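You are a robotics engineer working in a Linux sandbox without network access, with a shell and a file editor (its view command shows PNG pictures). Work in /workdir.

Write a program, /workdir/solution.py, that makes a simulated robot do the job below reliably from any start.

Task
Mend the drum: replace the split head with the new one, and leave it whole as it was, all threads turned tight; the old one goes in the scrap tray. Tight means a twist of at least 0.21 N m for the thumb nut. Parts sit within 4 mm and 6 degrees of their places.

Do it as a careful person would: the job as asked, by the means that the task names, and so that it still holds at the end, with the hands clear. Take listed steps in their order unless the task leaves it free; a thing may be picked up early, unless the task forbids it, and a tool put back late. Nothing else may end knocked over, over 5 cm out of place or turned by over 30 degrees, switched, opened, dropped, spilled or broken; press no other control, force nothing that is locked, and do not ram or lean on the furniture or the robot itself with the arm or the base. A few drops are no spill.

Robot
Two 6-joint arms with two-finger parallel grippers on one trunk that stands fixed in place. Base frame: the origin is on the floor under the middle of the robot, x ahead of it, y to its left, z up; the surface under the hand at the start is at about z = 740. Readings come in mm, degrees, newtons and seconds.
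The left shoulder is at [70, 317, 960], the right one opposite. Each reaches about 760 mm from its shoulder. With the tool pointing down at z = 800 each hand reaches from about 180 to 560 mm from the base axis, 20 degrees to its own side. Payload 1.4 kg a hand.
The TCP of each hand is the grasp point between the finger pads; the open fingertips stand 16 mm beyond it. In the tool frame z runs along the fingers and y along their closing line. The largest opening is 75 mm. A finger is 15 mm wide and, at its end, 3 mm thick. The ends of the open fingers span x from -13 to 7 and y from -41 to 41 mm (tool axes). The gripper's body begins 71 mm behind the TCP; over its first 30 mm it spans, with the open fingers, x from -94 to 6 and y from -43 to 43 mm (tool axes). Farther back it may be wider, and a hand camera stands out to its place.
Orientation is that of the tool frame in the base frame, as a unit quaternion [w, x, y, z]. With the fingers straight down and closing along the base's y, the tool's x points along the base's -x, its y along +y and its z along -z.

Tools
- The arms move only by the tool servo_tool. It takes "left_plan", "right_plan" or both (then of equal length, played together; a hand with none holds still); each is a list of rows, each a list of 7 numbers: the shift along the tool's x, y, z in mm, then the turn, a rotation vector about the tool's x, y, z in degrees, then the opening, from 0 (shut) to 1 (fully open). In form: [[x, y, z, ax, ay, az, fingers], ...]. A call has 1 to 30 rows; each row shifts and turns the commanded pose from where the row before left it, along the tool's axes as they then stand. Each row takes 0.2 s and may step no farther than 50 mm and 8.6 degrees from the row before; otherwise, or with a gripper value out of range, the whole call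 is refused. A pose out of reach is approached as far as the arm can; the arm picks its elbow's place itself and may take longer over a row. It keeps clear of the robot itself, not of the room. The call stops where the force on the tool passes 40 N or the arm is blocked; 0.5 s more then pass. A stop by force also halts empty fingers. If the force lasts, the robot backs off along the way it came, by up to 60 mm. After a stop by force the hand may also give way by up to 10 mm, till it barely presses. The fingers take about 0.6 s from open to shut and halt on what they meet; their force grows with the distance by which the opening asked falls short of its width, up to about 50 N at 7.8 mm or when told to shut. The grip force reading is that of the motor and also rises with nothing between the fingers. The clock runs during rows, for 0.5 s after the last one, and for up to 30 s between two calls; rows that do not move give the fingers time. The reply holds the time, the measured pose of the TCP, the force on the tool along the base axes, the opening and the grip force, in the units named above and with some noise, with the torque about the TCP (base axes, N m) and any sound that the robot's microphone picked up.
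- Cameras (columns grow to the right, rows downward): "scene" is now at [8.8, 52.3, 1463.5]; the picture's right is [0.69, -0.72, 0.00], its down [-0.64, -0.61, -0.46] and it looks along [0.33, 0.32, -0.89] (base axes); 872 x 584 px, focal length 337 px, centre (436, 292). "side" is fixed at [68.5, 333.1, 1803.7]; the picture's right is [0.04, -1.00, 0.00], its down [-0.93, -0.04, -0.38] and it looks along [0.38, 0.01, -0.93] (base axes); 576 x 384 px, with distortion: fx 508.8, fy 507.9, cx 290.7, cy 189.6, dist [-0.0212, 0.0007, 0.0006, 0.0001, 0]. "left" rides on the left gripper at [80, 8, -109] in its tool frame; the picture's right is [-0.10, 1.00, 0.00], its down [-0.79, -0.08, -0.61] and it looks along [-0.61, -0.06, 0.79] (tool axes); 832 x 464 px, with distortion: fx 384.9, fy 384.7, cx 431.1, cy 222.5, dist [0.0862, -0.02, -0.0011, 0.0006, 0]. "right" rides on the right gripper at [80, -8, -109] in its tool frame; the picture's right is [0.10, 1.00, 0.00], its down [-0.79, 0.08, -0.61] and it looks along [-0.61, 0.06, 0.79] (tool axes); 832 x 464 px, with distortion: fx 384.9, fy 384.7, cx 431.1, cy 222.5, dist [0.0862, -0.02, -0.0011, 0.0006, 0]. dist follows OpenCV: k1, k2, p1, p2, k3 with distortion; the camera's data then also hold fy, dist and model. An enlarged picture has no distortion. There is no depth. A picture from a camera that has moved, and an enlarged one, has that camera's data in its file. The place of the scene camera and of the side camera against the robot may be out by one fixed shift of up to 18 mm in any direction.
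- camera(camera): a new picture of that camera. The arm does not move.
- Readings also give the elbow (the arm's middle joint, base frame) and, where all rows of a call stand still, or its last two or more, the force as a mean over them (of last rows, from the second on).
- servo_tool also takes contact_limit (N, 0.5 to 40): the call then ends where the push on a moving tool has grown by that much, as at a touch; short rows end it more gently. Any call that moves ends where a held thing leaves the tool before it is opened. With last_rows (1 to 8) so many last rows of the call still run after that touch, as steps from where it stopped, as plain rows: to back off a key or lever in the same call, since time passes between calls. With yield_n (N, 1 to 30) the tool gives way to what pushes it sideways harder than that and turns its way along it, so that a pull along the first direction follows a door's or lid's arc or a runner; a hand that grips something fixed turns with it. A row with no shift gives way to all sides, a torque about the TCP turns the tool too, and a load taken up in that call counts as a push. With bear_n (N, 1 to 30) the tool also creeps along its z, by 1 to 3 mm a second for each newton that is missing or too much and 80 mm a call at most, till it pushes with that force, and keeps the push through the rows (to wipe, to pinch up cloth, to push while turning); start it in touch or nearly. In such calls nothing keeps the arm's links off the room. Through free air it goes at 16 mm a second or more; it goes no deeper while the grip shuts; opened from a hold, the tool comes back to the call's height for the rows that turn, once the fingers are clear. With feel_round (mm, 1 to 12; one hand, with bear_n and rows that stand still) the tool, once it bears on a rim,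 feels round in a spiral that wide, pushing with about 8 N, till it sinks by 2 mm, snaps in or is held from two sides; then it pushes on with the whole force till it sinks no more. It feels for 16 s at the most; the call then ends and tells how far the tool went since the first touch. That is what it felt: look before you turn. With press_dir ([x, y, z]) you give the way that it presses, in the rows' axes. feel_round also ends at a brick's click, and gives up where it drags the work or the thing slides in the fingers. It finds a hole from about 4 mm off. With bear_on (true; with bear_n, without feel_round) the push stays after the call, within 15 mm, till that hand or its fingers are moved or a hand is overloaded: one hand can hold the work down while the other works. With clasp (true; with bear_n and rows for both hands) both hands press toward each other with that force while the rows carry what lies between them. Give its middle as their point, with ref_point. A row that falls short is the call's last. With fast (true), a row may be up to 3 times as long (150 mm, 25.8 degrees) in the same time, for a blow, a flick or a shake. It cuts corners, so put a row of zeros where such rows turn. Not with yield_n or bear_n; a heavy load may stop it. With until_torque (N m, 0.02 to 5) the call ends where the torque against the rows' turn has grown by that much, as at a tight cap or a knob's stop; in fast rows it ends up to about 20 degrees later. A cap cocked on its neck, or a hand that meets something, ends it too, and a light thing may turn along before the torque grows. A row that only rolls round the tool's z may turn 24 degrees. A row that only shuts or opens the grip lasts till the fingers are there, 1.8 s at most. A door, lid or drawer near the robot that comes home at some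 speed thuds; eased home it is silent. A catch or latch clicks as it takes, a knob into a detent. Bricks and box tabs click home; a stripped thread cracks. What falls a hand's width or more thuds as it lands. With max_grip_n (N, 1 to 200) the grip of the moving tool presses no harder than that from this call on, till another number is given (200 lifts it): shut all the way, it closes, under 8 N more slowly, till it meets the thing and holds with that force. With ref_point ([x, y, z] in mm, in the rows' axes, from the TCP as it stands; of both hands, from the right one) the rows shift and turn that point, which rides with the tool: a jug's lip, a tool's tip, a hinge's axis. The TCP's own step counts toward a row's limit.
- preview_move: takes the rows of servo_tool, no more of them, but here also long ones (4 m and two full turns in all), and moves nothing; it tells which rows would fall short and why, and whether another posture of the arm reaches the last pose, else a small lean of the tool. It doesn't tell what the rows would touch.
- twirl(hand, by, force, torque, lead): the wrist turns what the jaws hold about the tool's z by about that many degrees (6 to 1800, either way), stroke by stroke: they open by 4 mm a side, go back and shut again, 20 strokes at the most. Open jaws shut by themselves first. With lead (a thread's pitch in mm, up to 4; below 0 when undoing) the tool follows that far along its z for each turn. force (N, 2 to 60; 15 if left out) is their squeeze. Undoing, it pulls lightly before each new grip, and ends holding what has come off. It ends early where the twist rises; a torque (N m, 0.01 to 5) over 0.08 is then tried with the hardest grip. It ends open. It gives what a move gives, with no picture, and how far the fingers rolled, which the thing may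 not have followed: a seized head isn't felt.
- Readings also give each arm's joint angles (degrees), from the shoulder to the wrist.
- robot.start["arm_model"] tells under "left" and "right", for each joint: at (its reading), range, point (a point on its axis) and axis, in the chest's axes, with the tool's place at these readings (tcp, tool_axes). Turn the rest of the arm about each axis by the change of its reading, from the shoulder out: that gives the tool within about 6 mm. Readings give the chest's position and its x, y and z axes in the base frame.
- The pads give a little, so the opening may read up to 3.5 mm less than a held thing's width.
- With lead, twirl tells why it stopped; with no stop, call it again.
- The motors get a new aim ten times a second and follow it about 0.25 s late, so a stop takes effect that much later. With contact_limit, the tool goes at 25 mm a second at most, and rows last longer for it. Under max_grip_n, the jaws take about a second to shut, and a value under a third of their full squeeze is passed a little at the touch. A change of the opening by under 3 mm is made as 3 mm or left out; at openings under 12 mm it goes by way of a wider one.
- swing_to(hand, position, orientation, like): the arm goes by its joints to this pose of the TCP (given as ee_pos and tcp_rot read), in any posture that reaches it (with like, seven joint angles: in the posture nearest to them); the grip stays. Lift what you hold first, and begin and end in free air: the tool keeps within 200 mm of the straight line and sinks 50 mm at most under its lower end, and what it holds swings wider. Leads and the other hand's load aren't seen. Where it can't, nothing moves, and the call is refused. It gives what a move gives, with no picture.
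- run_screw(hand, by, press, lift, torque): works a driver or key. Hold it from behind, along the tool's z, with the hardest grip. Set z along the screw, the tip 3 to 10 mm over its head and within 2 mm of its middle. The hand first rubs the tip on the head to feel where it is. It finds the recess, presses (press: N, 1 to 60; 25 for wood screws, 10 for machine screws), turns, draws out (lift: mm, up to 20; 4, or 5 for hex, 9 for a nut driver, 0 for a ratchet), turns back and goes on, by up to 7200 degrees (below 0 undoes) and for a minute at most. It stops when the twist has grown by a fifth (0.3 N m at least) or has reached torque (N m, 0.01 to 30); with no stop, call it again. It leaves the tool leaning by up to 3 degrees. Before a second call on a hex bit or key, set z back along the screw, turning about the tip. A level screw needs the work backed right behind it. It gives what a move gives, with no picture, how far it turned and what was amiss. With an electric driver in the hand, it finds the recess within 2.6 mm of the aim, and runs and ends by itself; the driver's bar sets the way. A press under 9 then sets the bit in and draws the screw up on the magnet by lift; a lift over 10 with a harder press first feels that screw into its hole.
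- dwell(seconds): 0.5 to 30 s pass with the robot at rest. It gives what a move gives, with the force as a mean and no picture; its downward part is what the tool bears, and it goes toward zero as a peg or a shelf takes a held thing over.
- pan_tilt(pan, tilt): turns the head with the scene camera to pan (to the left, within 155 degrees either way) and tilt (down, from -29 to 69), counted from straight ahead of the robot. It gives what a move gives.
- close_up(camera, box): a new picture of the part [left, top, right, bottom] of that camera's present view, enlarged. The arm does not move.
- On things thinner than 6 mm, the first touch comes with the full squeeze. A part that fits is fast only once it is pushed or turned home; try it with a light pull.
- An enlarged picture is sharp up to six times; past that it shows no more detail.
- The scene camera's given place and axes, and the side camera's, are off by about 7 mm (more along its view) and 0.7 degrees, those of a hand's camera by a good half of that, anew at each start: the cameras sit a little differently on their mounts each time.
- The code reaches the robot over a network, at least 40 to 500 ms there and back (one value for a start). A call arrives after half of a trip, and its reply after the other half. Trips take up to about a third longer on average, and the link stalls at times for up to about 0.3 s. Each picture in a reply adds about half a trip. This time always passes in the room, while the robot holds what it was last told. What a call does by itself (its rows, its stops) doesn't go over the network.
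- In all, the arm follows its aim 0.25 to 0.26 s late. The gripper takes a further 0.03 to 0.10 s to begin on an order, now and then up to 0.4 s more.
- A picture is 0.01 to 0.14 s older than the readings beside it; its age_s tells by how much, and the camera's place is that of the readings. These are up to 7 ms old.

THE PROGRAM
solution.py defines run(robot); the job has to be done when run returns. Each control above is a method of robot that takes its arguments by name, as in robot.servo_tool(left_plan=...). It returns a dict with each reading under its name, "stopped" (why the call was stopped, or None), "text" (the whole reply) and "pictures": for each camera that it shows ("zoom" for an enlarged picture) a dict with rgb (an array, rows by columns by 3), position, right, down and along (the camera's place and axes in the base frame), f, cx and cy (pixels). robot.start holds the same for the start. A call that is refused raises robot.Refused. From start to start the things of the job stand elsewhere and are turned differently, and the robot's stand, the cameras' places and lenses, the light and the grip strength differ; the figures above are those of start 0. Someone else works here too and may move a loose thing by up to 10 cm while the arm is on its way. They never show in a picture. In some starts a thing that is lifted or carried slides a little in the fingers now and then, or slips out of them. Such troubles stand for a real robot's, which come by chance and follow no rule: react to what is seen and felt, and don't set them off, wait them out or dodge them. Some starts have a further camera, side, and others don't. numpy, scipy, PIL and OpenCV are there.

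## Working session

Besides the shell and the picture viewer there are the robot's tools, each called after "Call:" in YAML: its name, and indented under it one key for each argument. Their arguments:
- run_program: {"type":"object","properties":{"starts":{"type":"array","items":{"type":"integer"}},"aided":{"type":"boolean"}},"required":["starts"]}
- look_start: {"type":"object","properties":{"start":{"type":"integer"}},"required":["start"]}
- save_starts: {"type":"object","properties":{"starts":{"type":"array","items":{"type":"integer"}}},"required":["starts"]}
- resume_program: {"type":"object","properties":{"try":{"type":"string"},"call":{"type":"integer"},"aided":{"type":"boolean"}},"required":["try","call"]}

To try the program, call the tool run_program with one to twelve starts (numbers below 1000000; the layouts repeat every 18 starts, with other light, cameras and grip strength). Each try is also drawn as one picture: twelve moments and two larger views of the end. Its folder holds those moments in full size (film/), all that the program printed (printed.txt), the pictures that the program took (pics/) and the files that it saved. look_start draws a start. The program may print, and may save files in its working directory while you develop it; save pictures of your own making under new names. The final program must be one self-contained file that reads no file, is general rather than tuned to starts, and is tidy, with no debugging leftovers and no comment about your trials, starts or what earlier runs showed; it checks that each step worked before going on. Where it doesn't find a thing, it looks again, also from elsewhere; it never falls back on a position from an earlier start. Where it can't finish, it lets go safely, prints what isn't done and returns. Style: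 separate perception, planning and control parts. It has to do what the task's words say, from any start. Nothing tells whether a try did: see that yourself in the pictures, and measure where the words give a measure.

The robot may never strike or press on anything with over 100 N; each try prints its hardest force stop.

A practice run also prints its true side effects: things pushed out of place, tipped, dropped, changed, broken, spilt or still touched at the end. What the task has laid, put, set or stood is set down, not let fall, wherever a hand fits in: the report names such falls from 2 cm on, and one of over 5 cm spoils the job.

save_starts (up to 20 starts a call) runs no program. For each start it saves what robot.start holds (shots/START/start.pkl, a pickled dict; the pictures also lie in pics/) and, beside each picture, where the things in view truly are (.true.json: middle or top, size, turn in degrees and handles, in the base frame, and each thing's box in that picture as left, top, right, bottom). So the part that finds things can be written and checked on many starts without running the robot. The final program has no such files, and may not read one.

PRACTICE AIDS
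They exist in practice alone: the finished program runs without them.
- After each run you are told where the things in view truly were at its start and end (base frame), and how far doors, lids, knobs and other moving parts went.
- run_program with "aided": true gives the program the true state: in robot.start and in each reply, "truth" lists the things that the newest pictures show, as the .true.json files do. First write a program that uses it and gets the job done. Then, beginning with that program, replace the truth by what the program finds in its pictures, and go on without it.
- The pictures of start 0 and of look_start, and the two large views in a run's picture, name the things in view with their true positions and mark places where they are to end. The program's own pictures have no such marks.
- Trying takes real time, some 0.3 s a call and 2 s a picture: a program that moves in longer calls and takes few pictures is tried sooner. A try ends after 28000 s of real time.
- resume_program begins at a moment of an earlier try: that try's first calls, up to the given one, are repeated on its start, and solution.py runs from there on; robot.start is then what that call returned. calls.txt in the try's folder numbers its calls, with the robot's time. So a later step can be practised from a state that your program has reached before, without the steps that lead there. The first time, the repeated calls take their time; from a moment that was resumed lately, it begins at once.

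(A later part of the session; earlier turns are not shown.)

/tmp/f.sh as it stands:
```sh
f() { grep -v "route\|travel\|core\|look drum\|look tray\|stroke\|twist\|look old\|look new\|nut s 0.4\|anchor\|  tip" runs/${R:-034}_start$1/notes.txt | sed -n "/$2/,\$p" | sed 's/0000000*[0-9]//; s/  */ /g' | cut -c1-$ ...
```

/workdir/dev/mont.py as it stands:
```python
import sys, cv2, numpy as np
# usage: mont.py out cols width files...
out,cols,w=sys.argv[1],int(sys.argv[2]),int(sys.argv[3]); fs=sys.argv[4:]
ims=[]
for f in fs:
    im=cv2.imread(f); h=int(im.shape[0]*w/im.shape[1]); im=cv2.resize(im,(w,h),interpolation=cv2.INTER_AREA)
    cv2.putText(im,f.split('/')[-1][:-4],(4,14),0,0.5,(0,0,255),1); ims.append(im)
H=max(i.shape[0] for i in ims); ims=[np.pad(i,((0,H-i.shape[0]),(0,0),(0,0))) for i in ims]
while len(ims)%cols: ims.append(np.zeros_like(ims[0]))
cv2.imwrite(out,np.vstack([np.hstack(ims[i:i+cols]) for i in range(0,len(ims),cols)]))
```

Call:
run_program:
  starts: [144,145,146,147,148,149,150,151,152,153,154,155]
  aided: true

```text
start 144: the program ran to its end; ended at 1386 s after 779 calls; force stops 0; side effects: none; picture: runs/037_start144/film.png
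truly, at the start (base frame, mm): new head middle [545.0, 660.0, 779.0], turned -63.0 degrees; drum hoop middle [390.0, 350.0, 821.0], turned -90.0 degrees; thumb nut middle [460.0, 280.0, 831.0], turned -90.0 degrees; thumb nut middle [460.0, 420.0, 831.0], turned -90.0 degrees; thumb nut middle [320.0, 420.0, 831.0], turned -90.0 degrees; thumb nut middle [320.0, 280.0, 831.0], turned -90.0 degrees; split head middle [390.0, 350.0, 809.0], turned -90.0 degrees; scrap tray top [451.0, 56.0, 744.0], turned -92.0 degrees; small drum shell middle [390.0, 350.0, 783.0], turned -90.0 degrees; scrap tray middle [451.0, 56.0, 755.0], turned -92.0 degrees
truly, at the end (base frame, mm): new head middle [391.0, 355.0, 809.0], turned -1.0 degrees; drum hoop middle [367.0, 769.0, 752.0], turned 117.0 degrees; thumb nut middle [535.0, 298.0, 758.0], turned -145.0 degrees; thumb nut middle [511.0, 495.0, 758.0], turned -135.0 degrees; thumb nut middle [342.0, 491.0, 758.0], turned -58.0 degrees; thumb nut middle [524.0, 229.0, 758.0], turned -157.0 degrees; split head middle [467.0, 81.0, 752.0], turned -113.0 degrees; scrap tray top [451.0, 56.0, 744.0], turned -92.0 degrees; small drum shell middle [393.0, 354.0, 783.0], turned -89.0 degrees
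FAILED 0 5 no arm can take the hoop

start 145: the program ran to its end; ended at 1357 s after 773 calls; force stops 0; side effects: none; picture: runs/037_start145/film.png
truly, at the start (base frame, mm): new head middle [609.0, 120.0, 779.0], turned -131.0 degrees; drum hoop middle [417.0, 7.0, 821.0], turned -135.0 degrees; thumb nut middle [417.0, -92.0, 831.0], turned -135.0 degrees; thumb nut middle [516.0, 7.0, 831.0], turned -135.0 degrees; thumb nut middle [417.0, 106.0, 831.0], turned -135.0 degrees; thumb nut middle [318.0, 7.0, 831.0], turned -135.0 degrees; split head middle [417.0, 7.0, 809.0], turned -135.0 degrees; scrap tray top [258.0, -286.0, 744.0], turned -137.0 degrees; small drum shell middle [417.0, 7.0, 783.0], turned -135.0 degrees; scrap tray middle [258.0, -286.0, 755.0], turned -137.0 degrees
truly, at the end (base frame, mm): new head middle [420.0, 6.0, 809.0], turned -99.0 degrees; drum hoop middle [420.0, 6.0, 821.0], turned 50.0 degrees; thumb nut middle [347.0, -126.0, 758.0], turned 168.0 degrees; thumb nut middle [667.0, -65.0, 754.0], turned 124.0 degrees; thumb nut middle [468.0, 150.0, 758.0], turned -106.0 degrees; thumb nut middle [292.0, -62.0, 758.0], turned -175.0 degrees; split head middle [252.0, -311.0, 752.0], turned -167.0 degrees; scrap tray top [258.0, -286.0, 744.0], turned -137.0 degrees; scrap tray middle [258.0, -286.0, 755.0], turned -137.0 degrees
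ok 0

start 146: the program ran to its end; ended at 1600 s after 804 calls; force stops 0; side effects: none; picture: runs/037_start146/film.png
truly, at the start (base frame, mm): new head middle [409.0, 398.0, 779.0], turned -10.0 degrees; drum hoop middle [488.0, 64.0, 821.0], turned -45.0 degrees; thumb nut middle [587.0, 64.0, 831.0], turned -45.0 degrees; thumb nut middle [488.0, 163.0, 831.0], turned -45.0 degrees; thumb nut middle [389.0, 64.0, 831.0], turned -45.0 degrees; thumb nut middle [488.0, -35.0, 831.0], turned -45.0 degrees; split head middle [488.0, 64.0, 809.0], turned -45.0 degrees; scrap tray top [739.0, -88.0, 744.0], turned -42.0 degrees; head rest middle [409.0, 398.0, 762.0], turned -10.0 degrees; small drum shell middle [488.0, 64.0, 783.0], turned -45.0 degrees
truly, at the end (base frame, mm): new head middle [491.0, 63.0, 809.0], turned -48.0 degrees; drum hoop middle [492.0, 63.0, 821.0], turned -43.0 degrees; thumb nut middle [648.0, 149.0, 758.0], turned -61.0 degrees; thumb nut middle [561.0, 210.0, 758.0], turned 43.0 degrees; thumb nut middle [536.0, 293.0, 758.0], turned -58.0 degrees; thumb nut middle [502.0, -99.0, 758.0], turned -26.0 degrees; split head middle [769.0, -81.0, 752.0], turned -7.0 degrees; scrap tray top [739.0, -88.0, 744.0], turned -42.0 degrees; head rest middle [420.0, 400.0, 762.0], turned -10.0 degrees; harmonica middle [-202.0, -739.0, 860.0], turned 125.0 degrees
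ok 0

start 147: the program ran to its end; ended at 1618 s after 815 calls; force stops 0; side effects: none; picture: runs/037_start147/film.png
truly, at the start (base frame, mm): new head middle [689.0, 92.0, 779.0], turned -117.0 degrees; drum hoop middle [417.0, 7.0, 821.0], turned -135.0 degrees; thumb nut middle [417.0, -92.0, 831.0], turned -135.0 degrees; thumb nut middle [516.0, 7.0, 831.0], turned -135.0 degrees; thumb nut middle [417.0, 106.0, 831.0], turned -135.0 degrees; thumb nut middle [318.0, 7.0, 831.0], turned -135.0 degrees; split head middle [417.0, 7.0, 809.0], turned -135.0 degrees; scrap tray top [243.0, -276.0, 744.0], turned -144.0 degrees; small drum shell middle [417.0, 7.0, 783.0], turned -135.0 degrees; scrap tray middle [243.0, -276.0, 755.0], turned -144.0 degrees
truly, at the end (base frame, mm): new head middle [422.0, 4.0, 809.0], turned -151.0 degrees; drum hoop middle [754.0, 294.0, 752.0], turned -155.0 degrees; thumb nut middle [527.0, -129.0, 758.0], turned 144.0 degrees; thumb nut middle [434.0, -178.0, 758.0], turned -94.0 degrees; thumb nut middle [315.0, -79.0, 758.0], turned 174.0 degrees; thumb nut middle [278.0, 55.0, 758.0], turned 146.0 degrees; split head middle [235.0, -305.0, 752.0], turned -176.0 degrees; scrap tray top [243.0, -276.0, 744.0], turned -144.0 degrees; scrap tray middle [243.0, -276.0, 755.0], turned -144.0 degrees
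FAILED 0 5 no arm can take the hoop

start 148: the program ran to its end; ended at 1501 s after 677 calls; force stops 0; side effects: none; picture: runs/037_start148/film.png
truly, at the start (base frame, mm): new head middle [641.0, 64.0, 779.0], turned -154.0 degrees; drum hoop middle [382.0, -28.0, 821.0], turned -135.0 degrees; thumb nut middle [382.0, -127.0, 831.0], turned -135.0 degrees; thumb nut middle [481.0, -28.0, 831.0], turned -135.0 degrees; thumb nut middle [382.0, 71.0, 831.0], turned -135.0 degrees; thumb nut middle [283.0, -28.0, 831.0], turned -135.0 degrees; split head middle [382.0, -28.0, 809.0], turned -135.0 degrees; scrap tray top [262.0, -305.0, 744.0], turned -161.0 degrees; small drum shell middle [382.0, -28.0, 783.0], turned -135.0 degrees; scrap tray middle [262.0, -305.0, 755.0], turned -161.0 degrees
truly, at the end (base frame, mm): new head middle [384.0, -31.0, 809.0], turned 137.0 degrees; drum hoop middle [384.0, -32.0, 821.0], turned -135.0 degrees; thumb nut middle [466.0, -196.0, 758.0], turned -127.0 degrees; thumb nut middle [563.0, -90.0, 758.0], turned -115.0 degrees; thumb nut middle [490.0, 65.0, 758.0], turned -49.0 degrees; thumb nut middle [264.0, -112.0, 758.0], turned -168.0 degrees; split head middle [257.0, -333.0, 752.0], turned -132.0 degrees; scrap tray top [262.0, -305.0, 744.0], turned -161.0 degrees; scrap tray middle [262.0, -305.0, 755.0], turned -161.0 degrees
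ok 0

start 149: the program ran to its end; ended at 1352 s after 675 calls; force stops 1, the hardest at 40 N; side effects: none; picture: runs/037_start149/film.png
truly, at the start (base frame, mm): new head middle [682.0, 12.0, 779.0], turned -157.0 degrees; drum hoop middle [346.0, -64.0, 821.0], turned -135.0 degrees; thumb nut middle [347.0, -163.0, 831.0], turned -135.0 degrees; thumb nut middle [445.0, -64.0, 831.0], turned -135.0 degrees; thumb nut middle [346.0, 35.0, 831.0], turned -135.0 degrees; thumb nut middle [247.0, -64.0, 831.0], turned -135.0 degrees; split head middle [346.0, -64.0, 809.0], turned -135.0 degrees; scrap tray top [295.0, -348.0, 744.0], turned -123.0 degrees; small drum shell middle [346.0, -64.0, 783.0], turned -135.0 degrees; scrap tray middle [295.0, -348.0, 755.0], turned -123.0 degrees; leaflet middle [672.0, -327.0, 873.0], turned -135.0 degrees
truly, at the end (base frame, mm): new head middle [351.0, -66.0, 809.0], turned -92.0 degrees; drum hoop middle [351.0, -67.0, 821.0], turned -128.0 degrees; thumb nut middle [426.0, -207.0, 758.0], turned -124.0 degrees; thumb nut middle [503.0, -151.0, 758.0], turned -147.0 degrees; thumb nut middle [489.0, 256.0, 758.0], turned -76.0 degrees; thumb nut middle [539.0, 232.0, 758.0], turned -107.0 degrees; split head middle [297.0, -379.0, 752.0], turned -116.0 degrees; scrap tray top [295.0, -348.0, 744.0], turned -123.0 degrees; scrap tray middle [295.0, -348.0, 755.0], turned -123.0 degrees
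ok 0

start 150: the program ran to its end; ended at 1060 s after 573 calls; force stops 0; side effects: none; picture: runs/037_start150/film.png
truly, at the start (base frame, mm): new head middle [684.0, 114.0, 779.0], turned -110.0 degrees; drum hoop middle [417.0, -64.0, 821.0], turned -135.0 degrees; thumb nut middle [417.0, -163.0, 831.0], turned -135.0 degrees; thumb nut middle [516.0, -64.0, 831.0], turned -135.0 degrees; thumb nut middle [417.0, 35.0, 831.0], turned -135.0 degrees; thumb nut middle [318.0, -64.0, 831.0], turned -135.0 degrees; split head middle [417.0, -64.0, 809.0], turned -135.0 degrees; scrap tray top [245.0, -366.0, 744.0], turned -126.0 degrees; small drum shell middle [417.0, -64.0, 783.0], turned -135.0 degrees; scrap tray middle [245.0, -366.0, 755.0], turned -126.0 degrees
truly, at the end (base frame, mm): new head middle [684.0, 114.0, 779.0], turned -110.0 degrees; drum hoop middle [479.0, -71.0, 809.0], turned -137.0 degrees; thumb nut middle [443.0, -267.0, 758.0], turned -127.0 degrees; thumb nut middle [520.0, -219.0, 758.0], turned -147.0 degrees; thumb nut middle [466.0, 89.0, 758.0], turned -125.0 degrees; thumb nut middle [348.0, -196.0, 758.0], turned 146.0 degrees; split head middle [420.0, -65.0, 809.0], turned -134.0 degrees; scrap tray top [245.0, -366.0, 744.0], turned -126.0 degrees; scrap tray middle [245.0, -366.0, 755.0], turned -126.0 degrees
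FAILED 0 2 the right arm finds no clear way

start 151: the program ran to its end; ended at 1283 s after 663 calls; force stops 0; side effects: none; picture: runs/037_start151/film.png
truly, at the start (base frame, mm): new head middle [754.0, 116.0, 779.0], turned -96.0 degrees; drum hoop middle [417.0, 7.0, 821.0], turned -135.0 degrees; thumb nut middle [417.0, -92.0, 831.0], turned -135.0 degrees; thumb nut middle [516.0, 7.0, 831.0], turned -135.0 degrees; thumb nut middle [417.0, 106.0, 831.0], turned -135.0 degrees; thumb nut middle [318.0, 7.0, 831.0], turned -135.0 degrees; split head middle [417.0, 7.0, 809.0], turned -135.0 degrees; scrap tray top [287.0, -236.0, 744.0], turned -141.0 degrees; small drum shell middle [417.0, 7.0, 783.0], turned -135.0 degrees; scrap tray middle [287.0, -236.0, 755.0], turned -141.0 degrees; leaflet middle [659.0, -284.0, 873.0], turned -136.0 degrees
truly, at the end (base frame, mm): new head middle [754.0, 116.0, 779.0], turned -96.0 degrees; drum hoop middle [405.0, 32.0, 845.0], turned -120.0 degrees; thumb nut middle [494.0, -149.0, 758.0], turned -125.0 degrees; thumb nut middle [593.0, 29.0, 758.0], turned -157.0 degrees; thumb nut middle [359.0, 139.0, 758.0], turned -32.0 degrees; thumb nut middle [289.0, -29.0, 758.0], turned 131.0 degrees; split head middle [402.0, 23.0, 831.0], turned -131.0 degrees; scrap tray middle [287.0, -236.0, 755.0], turned -141.0 degrees
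FAILED 0 2 no arm can take the hoop

start 152: the program ran to its end; ended at 1332 s after 720 calls; force stops 0; side effects: none; picture: runs/037_start152/film.png
truly, at the start (base frame, mm): new head middle [646.0, 101.0, 779.0], turned -155.0 degrees; drum hoop middle [417.0, 7.0, 821.0], turned -135.0 degrees; thumb nut middle [417.0, -92.0, 831.0], turned -135.0 degrees; thumb nut middle [516.0, 7.0, 831.0], turned -135.0 degrees; thumb nut middle [417.0, 106.0, 831.0], turned -135.0 degrees; thumb nut middle [318.0, 7.0, 831.0], turned -135.0 degrees; split head middle [417.0, 7.0, 809.0], turned -135.0 degrees; scrap tray top [273.0, -304.0, 744.0], turned -126.0 degrees; small drum shell middle [417.0, 7.0, 783.0], turned -135.0 degrees; scrap tray middle [273.0, -304.0, 755.0], turned -126.0 degrees
truly, at the end (base frame, mm): new head middle [415.0, 5.0, 809.0], turned 169.0 degrees; drum hoop middle [416.0, 5.0, 821.0], turned 45.0 degrees; thumb nut middle [468.0, -176.0, 758.0], turned -152.0 degrees; thumb nut middle [482.0, 135.0, 758.0], turned -178.0 degrees; thumb nut middle [314.0, -99.0, 758.0], turned 169.0 degrees; thumb nut middle [422.0, 182.0, 758.0], turned -108.0 degrees; split head middle [267.0, -332.0, 752.0], turned -162.0 degrees; scrap tray top [273.0, -304.0, 744.0], turned -126.0 degrees; scrap tray middle [273.0, -304.0, 755.0], turned -126.0 degrees
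ok 0

start 153: the program ran to its end; ended at 1457 s after 733 calls; force stops 0; side effects: none; picture: runs/037_start153/film.png
truly, at the start (base frame, mm): new head middle [655.0, 129.0, 779.0], turned -139.0 degrees; drum hoop middle [417.0, 7.0, 821.0], turned -135.0 degrees; thumb nut middle [417.0, -92.0, 831.0], turned -135.0 degrees; thumb nut middle [516.0, 7.0, 831.0], turned -135.0 degrees; thumb nut middle [417.0, 106.0, 831.0], turned -135.0 degrees; thumb nut middle [318.0, 7.0, 831.0], turned -135.0 degrees; split head middle [417.0, 7.0, 809.0], turned -135.0 degrees; scrap tray top [264.0, -261.0, 744.0], turned -105.0 degrees; scrap tray middle [264.0, -261.0, 755.0], turned -105.0 degrees; small drum shell middle [417.0, 7.0, 783.0], turned -135.0 degrees; leaflet middle [674.0, -283.0, 873.0], turned -131.0 degrees
truly, at the end (base frame, mm): new head middle [417.0, 5.0, 809.0], turned -169.0 degrees; drum hoop middle [416.0, 5.0, 821.0], turned 135.0 degrees; thumb nut middle [517.0, -137.0, 758.0], turned -70.0 degrees; thumb nut middle [509.0, 183.0, 758.0], turned -125.0 degrees; thumb nut middle [505.0, 124.0, 758.0], turned -25.0 degrees; thumb nut middle [316.0, -90.0, 758.0], turned -173.0 degrees; split head middle [255.0, -285.0, 752.0], turned 173.0 degrees; scrap tray top [264.0, -260.0, 744.0], turned -105.0 degrees; scrap tray middle [264.0, -260.0, 755.0], turned -105.0 degrees
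ok 0

start 154: the program ran to its end; ended at 1375 s after 741 calls; force stops 0; side effects: none; picture: runs/037_start154/film.png
truly, at the start (base frame, mm): new head middle [698.0, 212.0, 779.0], turned -156.0 degrees; drum hoop middle [417.0, 7.0, 821.0], turned -135.0 degrees; thumb nut middle [417.0, -92.0, 831.0], turned -135.0 degrees; thumb nut middle [516.0, 7.0, 831.0], turned -135.0 degrees; thumb nut middle [417.0, 106.0, 831.0], turned -135.0 degrees; thumb nut middle [318.0, 7.0, 831.0], turned -135.0 degrees; split head middle [417.0, 7.0, 809.0], turned -135.0 degrees; scrap tray top [242.0, -243.0, 744.0], turned -149.0 degrees; small drum shell middle [417.0, 7.0, 783.0], turned -135.0 degrees; scrap tray middle [242.0, -243.0, 755.0], turned -149.0 degrees; leaflet middle [717.0, -242.0, 873.0], turned -140.0 degrees
truly, at the end (base frame, mm): new head middle [417.0, 6.0, 809.0], turned -165.0 degrees; drum hoop middle [417.0, 7.0, 821.0], turned 44.0 degrees; thumb nut middle [444.0, -192.0, 758.0], turned -151.0 degrees; thumb nut middle [588.0, -72.0, 758.0], turned -105.0 degrees; thumb nut middle [514.0, 159.0, 758.0], turned -127.0 degrees; thumb nut middle [326.0, -111.0, 758.0], turned 134.0 degrees; split head middle [235.0, -276.0, 752.0], turned -173.0 degrees; scrap tray top [242.0, -243.0, 744.0], turned -149.0 degrees; scrap tray middle [242.0, -243.0, 755.0], turned -149.0 degrees
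ok 0

start 155: the program ran to its end; ended at 1751 s after 807 calls; force stops 0; side effects: none; picture: runs/037_start155/film.png
truly, at the start (base frame, mm): new head middle [694.0, 165.0, 779.0], turned -107.0 degrees; drum hoop middle [417.0, 7.0, 821.0], turned -135.0 degrees; thumb nut middle [417.0, -92.0, 831.0], turned -135.0 degrees; thumb nut middle [516.0, 7.0, 831.0], turned -135.0 degrees; thumb nut middle [417.0, 106.0, 831.0], turned -135.0 degrees; thumb nut middle [318.0, 7.0, 831.0], turned -135.0 degrees; split head middle [417.0, 7.0, 809.0], turned -135.0 degrees; scrap tray top [313.0, -302.0, 744.0], turned -128.0 degrees; small drum shell middle [417.0, 7.0, 783.0], turned -135.0 degrees; scrap tray middle [313.0, -302.0, 755.0], turned -128.0 degrees
truly, at the end (base frame, mm): new head middle [416.0, -6.0, 809.0], turned -138.0 degrees; drum hoop middle [417.0, -5.0, 821.0], turned 129.0 degrees; thumb nut middle [500.0, -147.0, 758.0], turned -101.0 degrees; thumb nut middle [611.0, 21.0, 758.0], turned -131.0 degrees; thumb nut middle [511.0, 154.0, 758.0], turned -127.0 degrees; thumb nut middle [301.0, -75.0, 758.0], turned -169.0 degrees; split head middle [309.0, -333.0, 752.0], turned -173.0 degrees; scrap tray top [313.0, -302.0, 744.0], turned -128.0 degrees; scrap tray middle [313.0, -302.0, 755.0], turned -128.0 degrees
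ok 0
```

```bash
cd /workdir; . /tmp/f.sh; export R=037; for s in 144 147; do echo == $s; grep "hoop options" runs/037_start$s/notes.txt | tail -1 | cut -c1-200; f $s "CHECKPOINT 5" 400 130 | grep "DROP\|fallen\|hoop take\|MISHAP" | uniq | head -6; done; for s in 150 151; do echo == $s; f $s "CHECKPOINT 2" 400 150 | grep "DROP\|fallen\|hoop take\|hoop opt\|MISHAP\|held" | uniq | head -26; done
```

```text
== 144
  hoop options [(-14, 'l', array([376., 798.]))]
 hoop take [(-7, 'l'), (-1, 'l'), (3, 'l')]
DROP hoop [ 6.76 -1.13 8.49]
MISHAP # 655 check_load < take < fit_hoop | dropped on purpose
 fallen hoop # 672 sup 0.62 n 422 sur 0 est [455.6 889.5 809.2] tilt 41 toward 90 true [367, 769, 752] 117 0
 fallen hoop # 673 sup 0.60 n 418 sur 0 est [452.8 874.7 822.1] tilt 41 toward 90 true [367, 769, 752] 117 0
 hoop take []
== 147
  hoop options [(20, 'l', array([664., 330.])), (19, 'l', array([664., 330.])), (13, 'l', array([700., 318.])), (69, 'r', array([ 436., -486.]))]
 hoop take [(4, 'l')]
MISHAP # 672 confirm < enter < take < fit_hoop | the hoop is not seen where it was
 fallen hoop # 691 sup 0.54 n 523 sur 0 est [794.4 444. 781.1] tilt 40 toward 43 true [754, 294, 752] -155 0
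 fallen hoop # 692 sup 0.48 n 520 sur 1 est [782.9 439. 791.2] tilt 40 toward 44 true [754, 294, 752] -155 0
 fallen hoop # 693 sup 0.45 n 794 sur 0 est [289.9 396.3 804. ] tilt 35 toward -132 true [754, 294, 752] -155 0
 fallen hoop # 695 sup 0.33 n 794 sur 0 est [318.5 396.7 828.2] tilt 42 toward -135 true [754, 294, 752] -155 0
== 150
 hoop options [(49, 'r', array([ 364., -618.])), (54, 'r', array([ 364., -618.])), (58, 'r', array([ 364., -618.]))]
 held hoop # 416 sup 0.41 n 165 moved [ 0.6 0.4 -2.1 0.9 -1.8 2.6] tilt 2.3 w 2.3 est [415.7 -63.9 875.9] true [427, -61, 874] -139 1
DROP hoop [ 0.28 0.46 -6.82]
MISHAP # 420 check_load < take < remove_hoop | dropped on purpose
 fallen hoop # 438 sup 0.64 n 514 sur 0 est [423.2 -63.4 838.6] tilt 0 toward -131 true [430, -62, 838] -138 0
 fallen hoop # 440 sup 0.66 n 532 sur 0 est [422.9 -63.7 838.6] tilt 0 toward -103 true [430, -62, 838] -138 0
 hoop options [(52, 'r', array([ 364., -618.])), (56, 'r', array([ 364., -618.])), (60, 'r', array([ 364., -618.]))]
 fallen hoop # 443 sup 0.59 n 242 sur 0 est [422.1 -61.9 838.5] tilt 0 toward 151 true [430, -62, 838] -138 0
 held hoop # 446 sup 0.41 n 172 moved [-3.1 0.1 -0.6 0.2 -0.6 1.1] tilt 1.2 w 2.6 est [428.9 -63.1 871. ] true [439, -62, 870] -142 1
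DROP hoop [5.41 3.93 8.11]
MISHAP # 450 check_load < take < remove_hoop | dropped on purpose
 fallen hoop # 473 sup 0.54 n 531 sur 0 est [473.4 -72.3 807.2] tilt 33 toward -6 true [479, -71, 809] -137 33
 fallen hoop # 475 sup 0.58 n 537 sur 0 est [472.5 -72.5 808.3] tilt 33 toward -6 true [479, -71, 809] -137 33
 hoop options [(66, 'r', array([ 364., -618.]))]
 fallen hoop # 491 sup 0.59 n 563 sur 0 est [472.6 -72.5 808.2] tilt 33 toward -6 true [479, -71, 809] -137 33
 hoop options [(66, 'r', array([ 364., -618.]))]
 fallen hoop # 507 sup 0.59 n 563 sur 0 est [472.7 -72.5 808.1] tilt 33 toward -6 true [479, -71, 809] -137 33
 hoop options [(66, 'r', array([ 364., -618.]))]
 fallen hoop # 523 sup 0.60 n 562 sur 0 est [472.6 -72.6 808.1] tilt 33 toward -6 true [479, -71, 809] -137 33
 hoop options [(66, 'r', array([ 364., -618.]))]
 fallen hoop # 539 sup 0.59 n 563 sur 0 est [472.8 -72.6 808. ] tilt 33 toward -6 true [479, -71, 809] -137 33
 hoop options [(66, 'r', array([ 364., -618.]))]
 fallen hoop # 555 sup 0.60 n 562 sur 0 est [472.8 -72.7 808. ] tilt 33 toward -6 true [479, -71, 809] -137 33
 hoop options [(66, 'r', array([ 364., -618.]))]
 fallen hoop # 571 sup 0.59 n 562 sur 0 est [472.9 -72.7 807.9] tilt 33 toward -6 true [479, -71, 809] -137 33
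 hoop options [(66, 'r', array([ 364., -618.]))]
== 151
 hoop options [(13, 'l', array([604., 270.])), (51, 'r', array([ 364., -558.]))]
 held hoop # 441 sup 0.51 n 177 moved [-4.5 0.1 -0.2 -1.1 -0.6 -1.6] tilt 2.7 w 3.2 est [416.5 13.2 865.8] true [414, 13, 865] -134 2
DROP hoop [-7.23 -5.17 10.12]
MISHAP # 445 check_load < take < remove_hoop | dropped on purpose
 fallen hoop # 466 sup 0.42 n 503 sur 0 est [408.9 10.3 831.8] tilt 7 toward -171 true [426, 17, 823] -123 14
 fallen hoop # 467 sup 0.32 n 532 sur 0 est [408.5 9.7 831.6] tilt 6 toward -165 true [426, 17, 823] -123 14
 fallen hoop # 468 sup 0.48 n 794 sur 0 est [356. 433.8 795.1] tilt 38 toward -116 true [426, 17, 823] -123 14
 fallen hoop # 470 sup 0.34 n 794 sur 0 est [387.4 452.6 824.3] tilt 43 toward -134 true [426, 17, 823] -123 14
 fallen hoop # 473 sup 0.37 n 379 sur 0 est [425.6 19.9 811.7] tilt 32 toward 80 true [426, 17, 823] -123 14
 fallen hoop # 474 sup 0.34 n 377 sur 0 est [425.4 20.1 812.3] tilt 32 toward 77 true [426, 17, 823] -123 14
 fallen hoop # 477 sup 0.45 n 262 sur 1 est [465.9 14.2 796.9] tilt 11 toward 47 true [426, 17, 823] -123 14
 fallen hoop # 478 sup 0.37 n 301 sur 0 est [460.8 15.1 801.2] tilt 11 toward 37 true [426, 17, 823] -123 14
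 hoop options [(14, 'l', array([544., 186.])), (64, 'r', array([ 364., -558.]))]
 fallen hoop # 481 sup 0.42 n 182 sur 5 est [454.1 13.4 806.8] tilt 17 toward 26 true [426, 17, 823] -123 14
MISHAP # 486 settle < enter < take < remove_hoop | the fingers did not get round what they should grip
 fallen hoop # 506 sup 0.41 n 434 sur 14 est [434.3 19.3 799.5] tilt 14 toward 38 true [423, 17, 823] -124 13
 hoop options [(13, 'l', array([544., 186.])), (60, 'r', array([ 364., -558.]))]
 fallen hoop # 509 sup 0.39 n 242 sur 3 est [427.2 23. 805.9] tilt 12 toward 47 true [423, 17, 823] -124 13
MISHAP # 514 settle < enter < take < remove_hoop | the fingers did not get round what they should grip
 fallen hoop # 535 sup 0.74 n 553 sur 6 est [428.6 14.2 821.9] tilt 13 toward 51 true [426, 15, 823] -122 13
 hoop options [(13, 'l', array([544., 186.])), (61, 'r', array([ 364., -558.]))]
 fallen hoop # 538 sup 0.62 n 251 sur 0 est [427.2 14. 822.7] tilt 14 toward 51 true [426, 15, 823] -122 13
 held hoop # 542 sup 0.48 n 173 moved [-6.9 -0.1 0.8 0. 0.9 -0.5] tilt 14.6 w 3.2 est [425.1 23.3 888.4] true [422, 23, 888] -116 14
DROP hoop [-3.13 1.69 -7.84]
MISHAP # 546 check_load < take < remove_hoop | dropped on purpose
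 fallen hoop # 567 sup 0.44 n 673 sur 1 est [394.7 28.1 848.3] tilt 31 toward 170 true [405, 32, 845] -120 13
```

```bash
cd /workdir && ls runs/037_start147/o06[67]*; python3 dev/mont.py view/a.png 3 520 runs/037_start144/o0672x.jpg runs/037_start147/o0691x.jpg runs/037_start147/o0671.jpg runs/037_start151/o0466x.jpg runs/037_start151/o0535x.jpg runs/037_start151/o0567x.jpg; . /tmp/f.sh; export R=037; f 147 "CHECKPOINT 5" 9 130;  grep MISHAP runs/037_start150/notes.txt | sed -n 3,4p | cut -c1-150; grep -h "MISHAP" runs/037_start1{45,46,48,49,52,53,54,55}/notes.txt | grep -v "on purpose" | cut -c1-150
```

```text
runs/037_start147/o0667.jpg
runs/037_start147/o0667f.jpg
runs/037_start147/o0670.jpg
runs/037_start147/o0670_6.jpg
runs/037_start147/o0672.jpg
runs/037_start147/o0672_6.jpg
runs/037_start147/o0679.jpg
CHECKPOINT 5 667 put the hoop back t 1422.8 real 2036
 hoop take [(4, 'l')]
 look hoop l 0.4 # 670 sup 0.10 n 224 sur 4 d [-1.7 2.5 0.5 -0.2] est [702.4 321.7] 159.9 true [754, 294, 752] -155 0
 look hoop l 6 # 670 sup 0.11 n 224 sur 1 d [-1.2 3.3 0.4 1.4] est [702.4 321.7] 159.9 true [754, 294, 752] -155 0
 look hoop s 0.4 # 672 sup 0.05 n 334 sur 0 d [ 0. 0.1 -0.1 -0. ] est [702.4 321.7] 159.9 true [754, 294, 752] -155 0
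 look hoop s 6 # 672 sup 0.10 n 324 sur 28 d [-30.5 -2.9 0.3 5.9] est [702.4 321.7] 159.9 true [754, 294, 752] -155 0
MISHAP # 672 confirm < enter < take < fit_hoop | the hoop is not seen where it was
 fallen hoop # 691 sup 0.54 n 523 sur 0 est [794.4 444. 781.1] tilt 40 toward 43 true [754, 294, 752] -155 0
 fallen hoop # 692 sup 0.48 n 520 sur 1 est [782.9 439. 791.2] tilt 40 toward 44 true [754, 294, 752] -155 0
MISHAP # 476 needed < travel < enter < take < remove_hoop | the right arm finds no clear way
MISHAP # 492 needed < travel < enter < take < remove_hoop | the right arm finds no clear way
MISHAP # 650 check_load < check_load < lift < take_up < take < fit_new_head | the new head is not between the fingers
MISHAP # 647 _send < play < wind < put_on < fit_hoop | stopped in row 17 (left hand): the force on the tool passed its limit at 40 N (the readings are
MISHAP # 568 _send < play < glide < hoist < lift < take_from_shell < take < scrap_old_head | stopped in row 3 (left hand): the held thing left the too
MISHAP # 612 check_load < check_load < lift < take_from_shell < take < scrap_old_head | the old head is not between the fingers[ WARN:0@0.017] global loadsave.cpp:275 findDecoder imread_('runs/037_start147/o0671.jpg'): can't open/read file: check file path/integrity
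Traceback (most recent call last):
  File "/workdir/dev/mont.py", line 6, in <module>
    im=cv2.imread(f); h=int(im.shape[0]*w/im.shape[1]); im=cv2.resize(im,(w,h),interpolation=cv2.INTER_AREA)
                            ^^^^^^^^
AttributeError: 'NoneType' object has no attribute 'shape'
```

View /workdir/view/a.png

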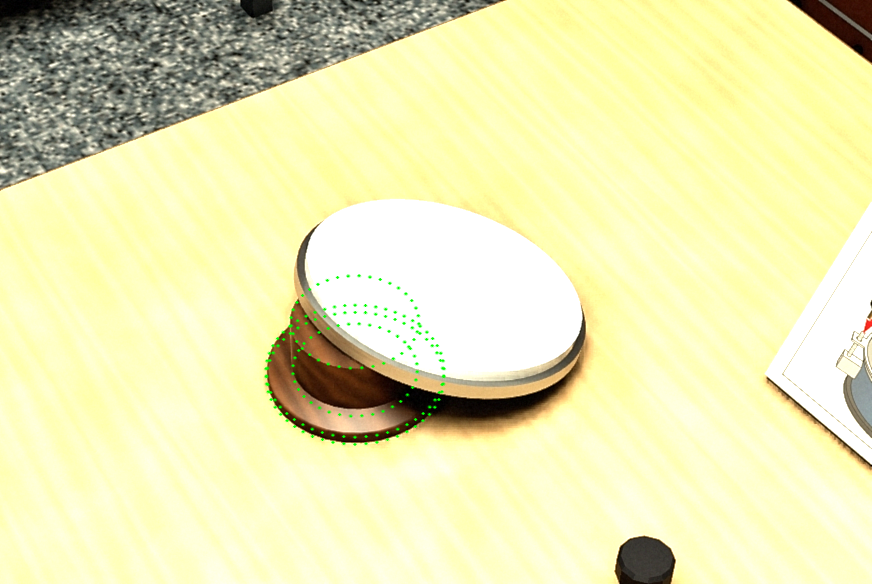

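```bash
cd /workdir && python3 dev/mont.py view/a.png 3 520 runs/037_start144/o0672x.jpg runs/037_start147/o0691x.jpg runs/037_start147/o0672.jpg runs/037_start151/o0466x.jpg runs/037_start151/o0535x.jpg runs/037_start151/o0567x.jpg; sed -n 1,182p src/25_scene.py | grep -n -A12 "^class TopView\|^def distance_from\|^def table_outline" | cut -c1-150
```

```text
7:class TopView:
8-    """A picture redrawn as seen from straight above, true to scale at one height over the table."""
9-
10-    CELL, CORNER, CELLS = 4.0, np.array([100.0, -750.0]), (240, 430)
11-    GRID = CORNER + CELL * np.indices(CELLS).transpose(1, 2, 0)
12-
13-    def __init__(self, pic, camera, height):
14-        P = apply(inv(camera), np.dstack([self.GRID, np.full(self.CELLS, TABLE + height)]))
15-        px = pic.project(P)
16-        self.seen = pic.free(px.reshape(-1, 2)).reshape(self.CELLS) & (P[..., 2] > 25)
17-        rgb = np.log(pic.sample(pic.rgb, px).astype(np.float32) + 15)
18-        self.light = rgb.mean(-1)
19-        self.grain = cv2.medianBlur(np.abs(self.light - cv2.medianBlur(self.light, 5)), 5)
--
160:def distance_from(mask):
161-    return TopView.CELL * np.minimum(cv2.distanceTransform((~mask).astype(np.uint8), cv2.DIST_L2, 5), 500)
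162-
163-
164-def map_table(pic, camera, colours, round_things):
165-    """Masks of the table top, bare or behind the known things, and of the leaflet, the large pale patch on it."""
166-    view = TopView(pic, camera, 0)
167-    table = largest_patch((distance_from(colours.green(view)) < 12) | colours.wood(view), 20)
168-    known = np.zeros(TopView.CELLS, bool)
169-    for T, radius, height in round_things:
170-        for z in np.linspace(0, height, 4):
171-            scale = (camera[2, 3] - TABLE) / (camera[2, 3] - TABLE - z)
172-            known |= TopView.distance(camera[:3, 3] + scale * (T[:3, 3] - camera[:3, 3])) < radius * scale
--
179:def table_outline(table):
180-    """Mask of the smallest rectangle round a table that is seen in part."""
181-    corners = cv2.boxPoints(cv2.minAreaRect(cv2.findNonZero(table.astype(np.uint8))))
182-    return cv2.fillConvexPoly(np.zeros(table.shape, np.uint8), np.rint(corners).astype(np.int32), 1) > 0
```

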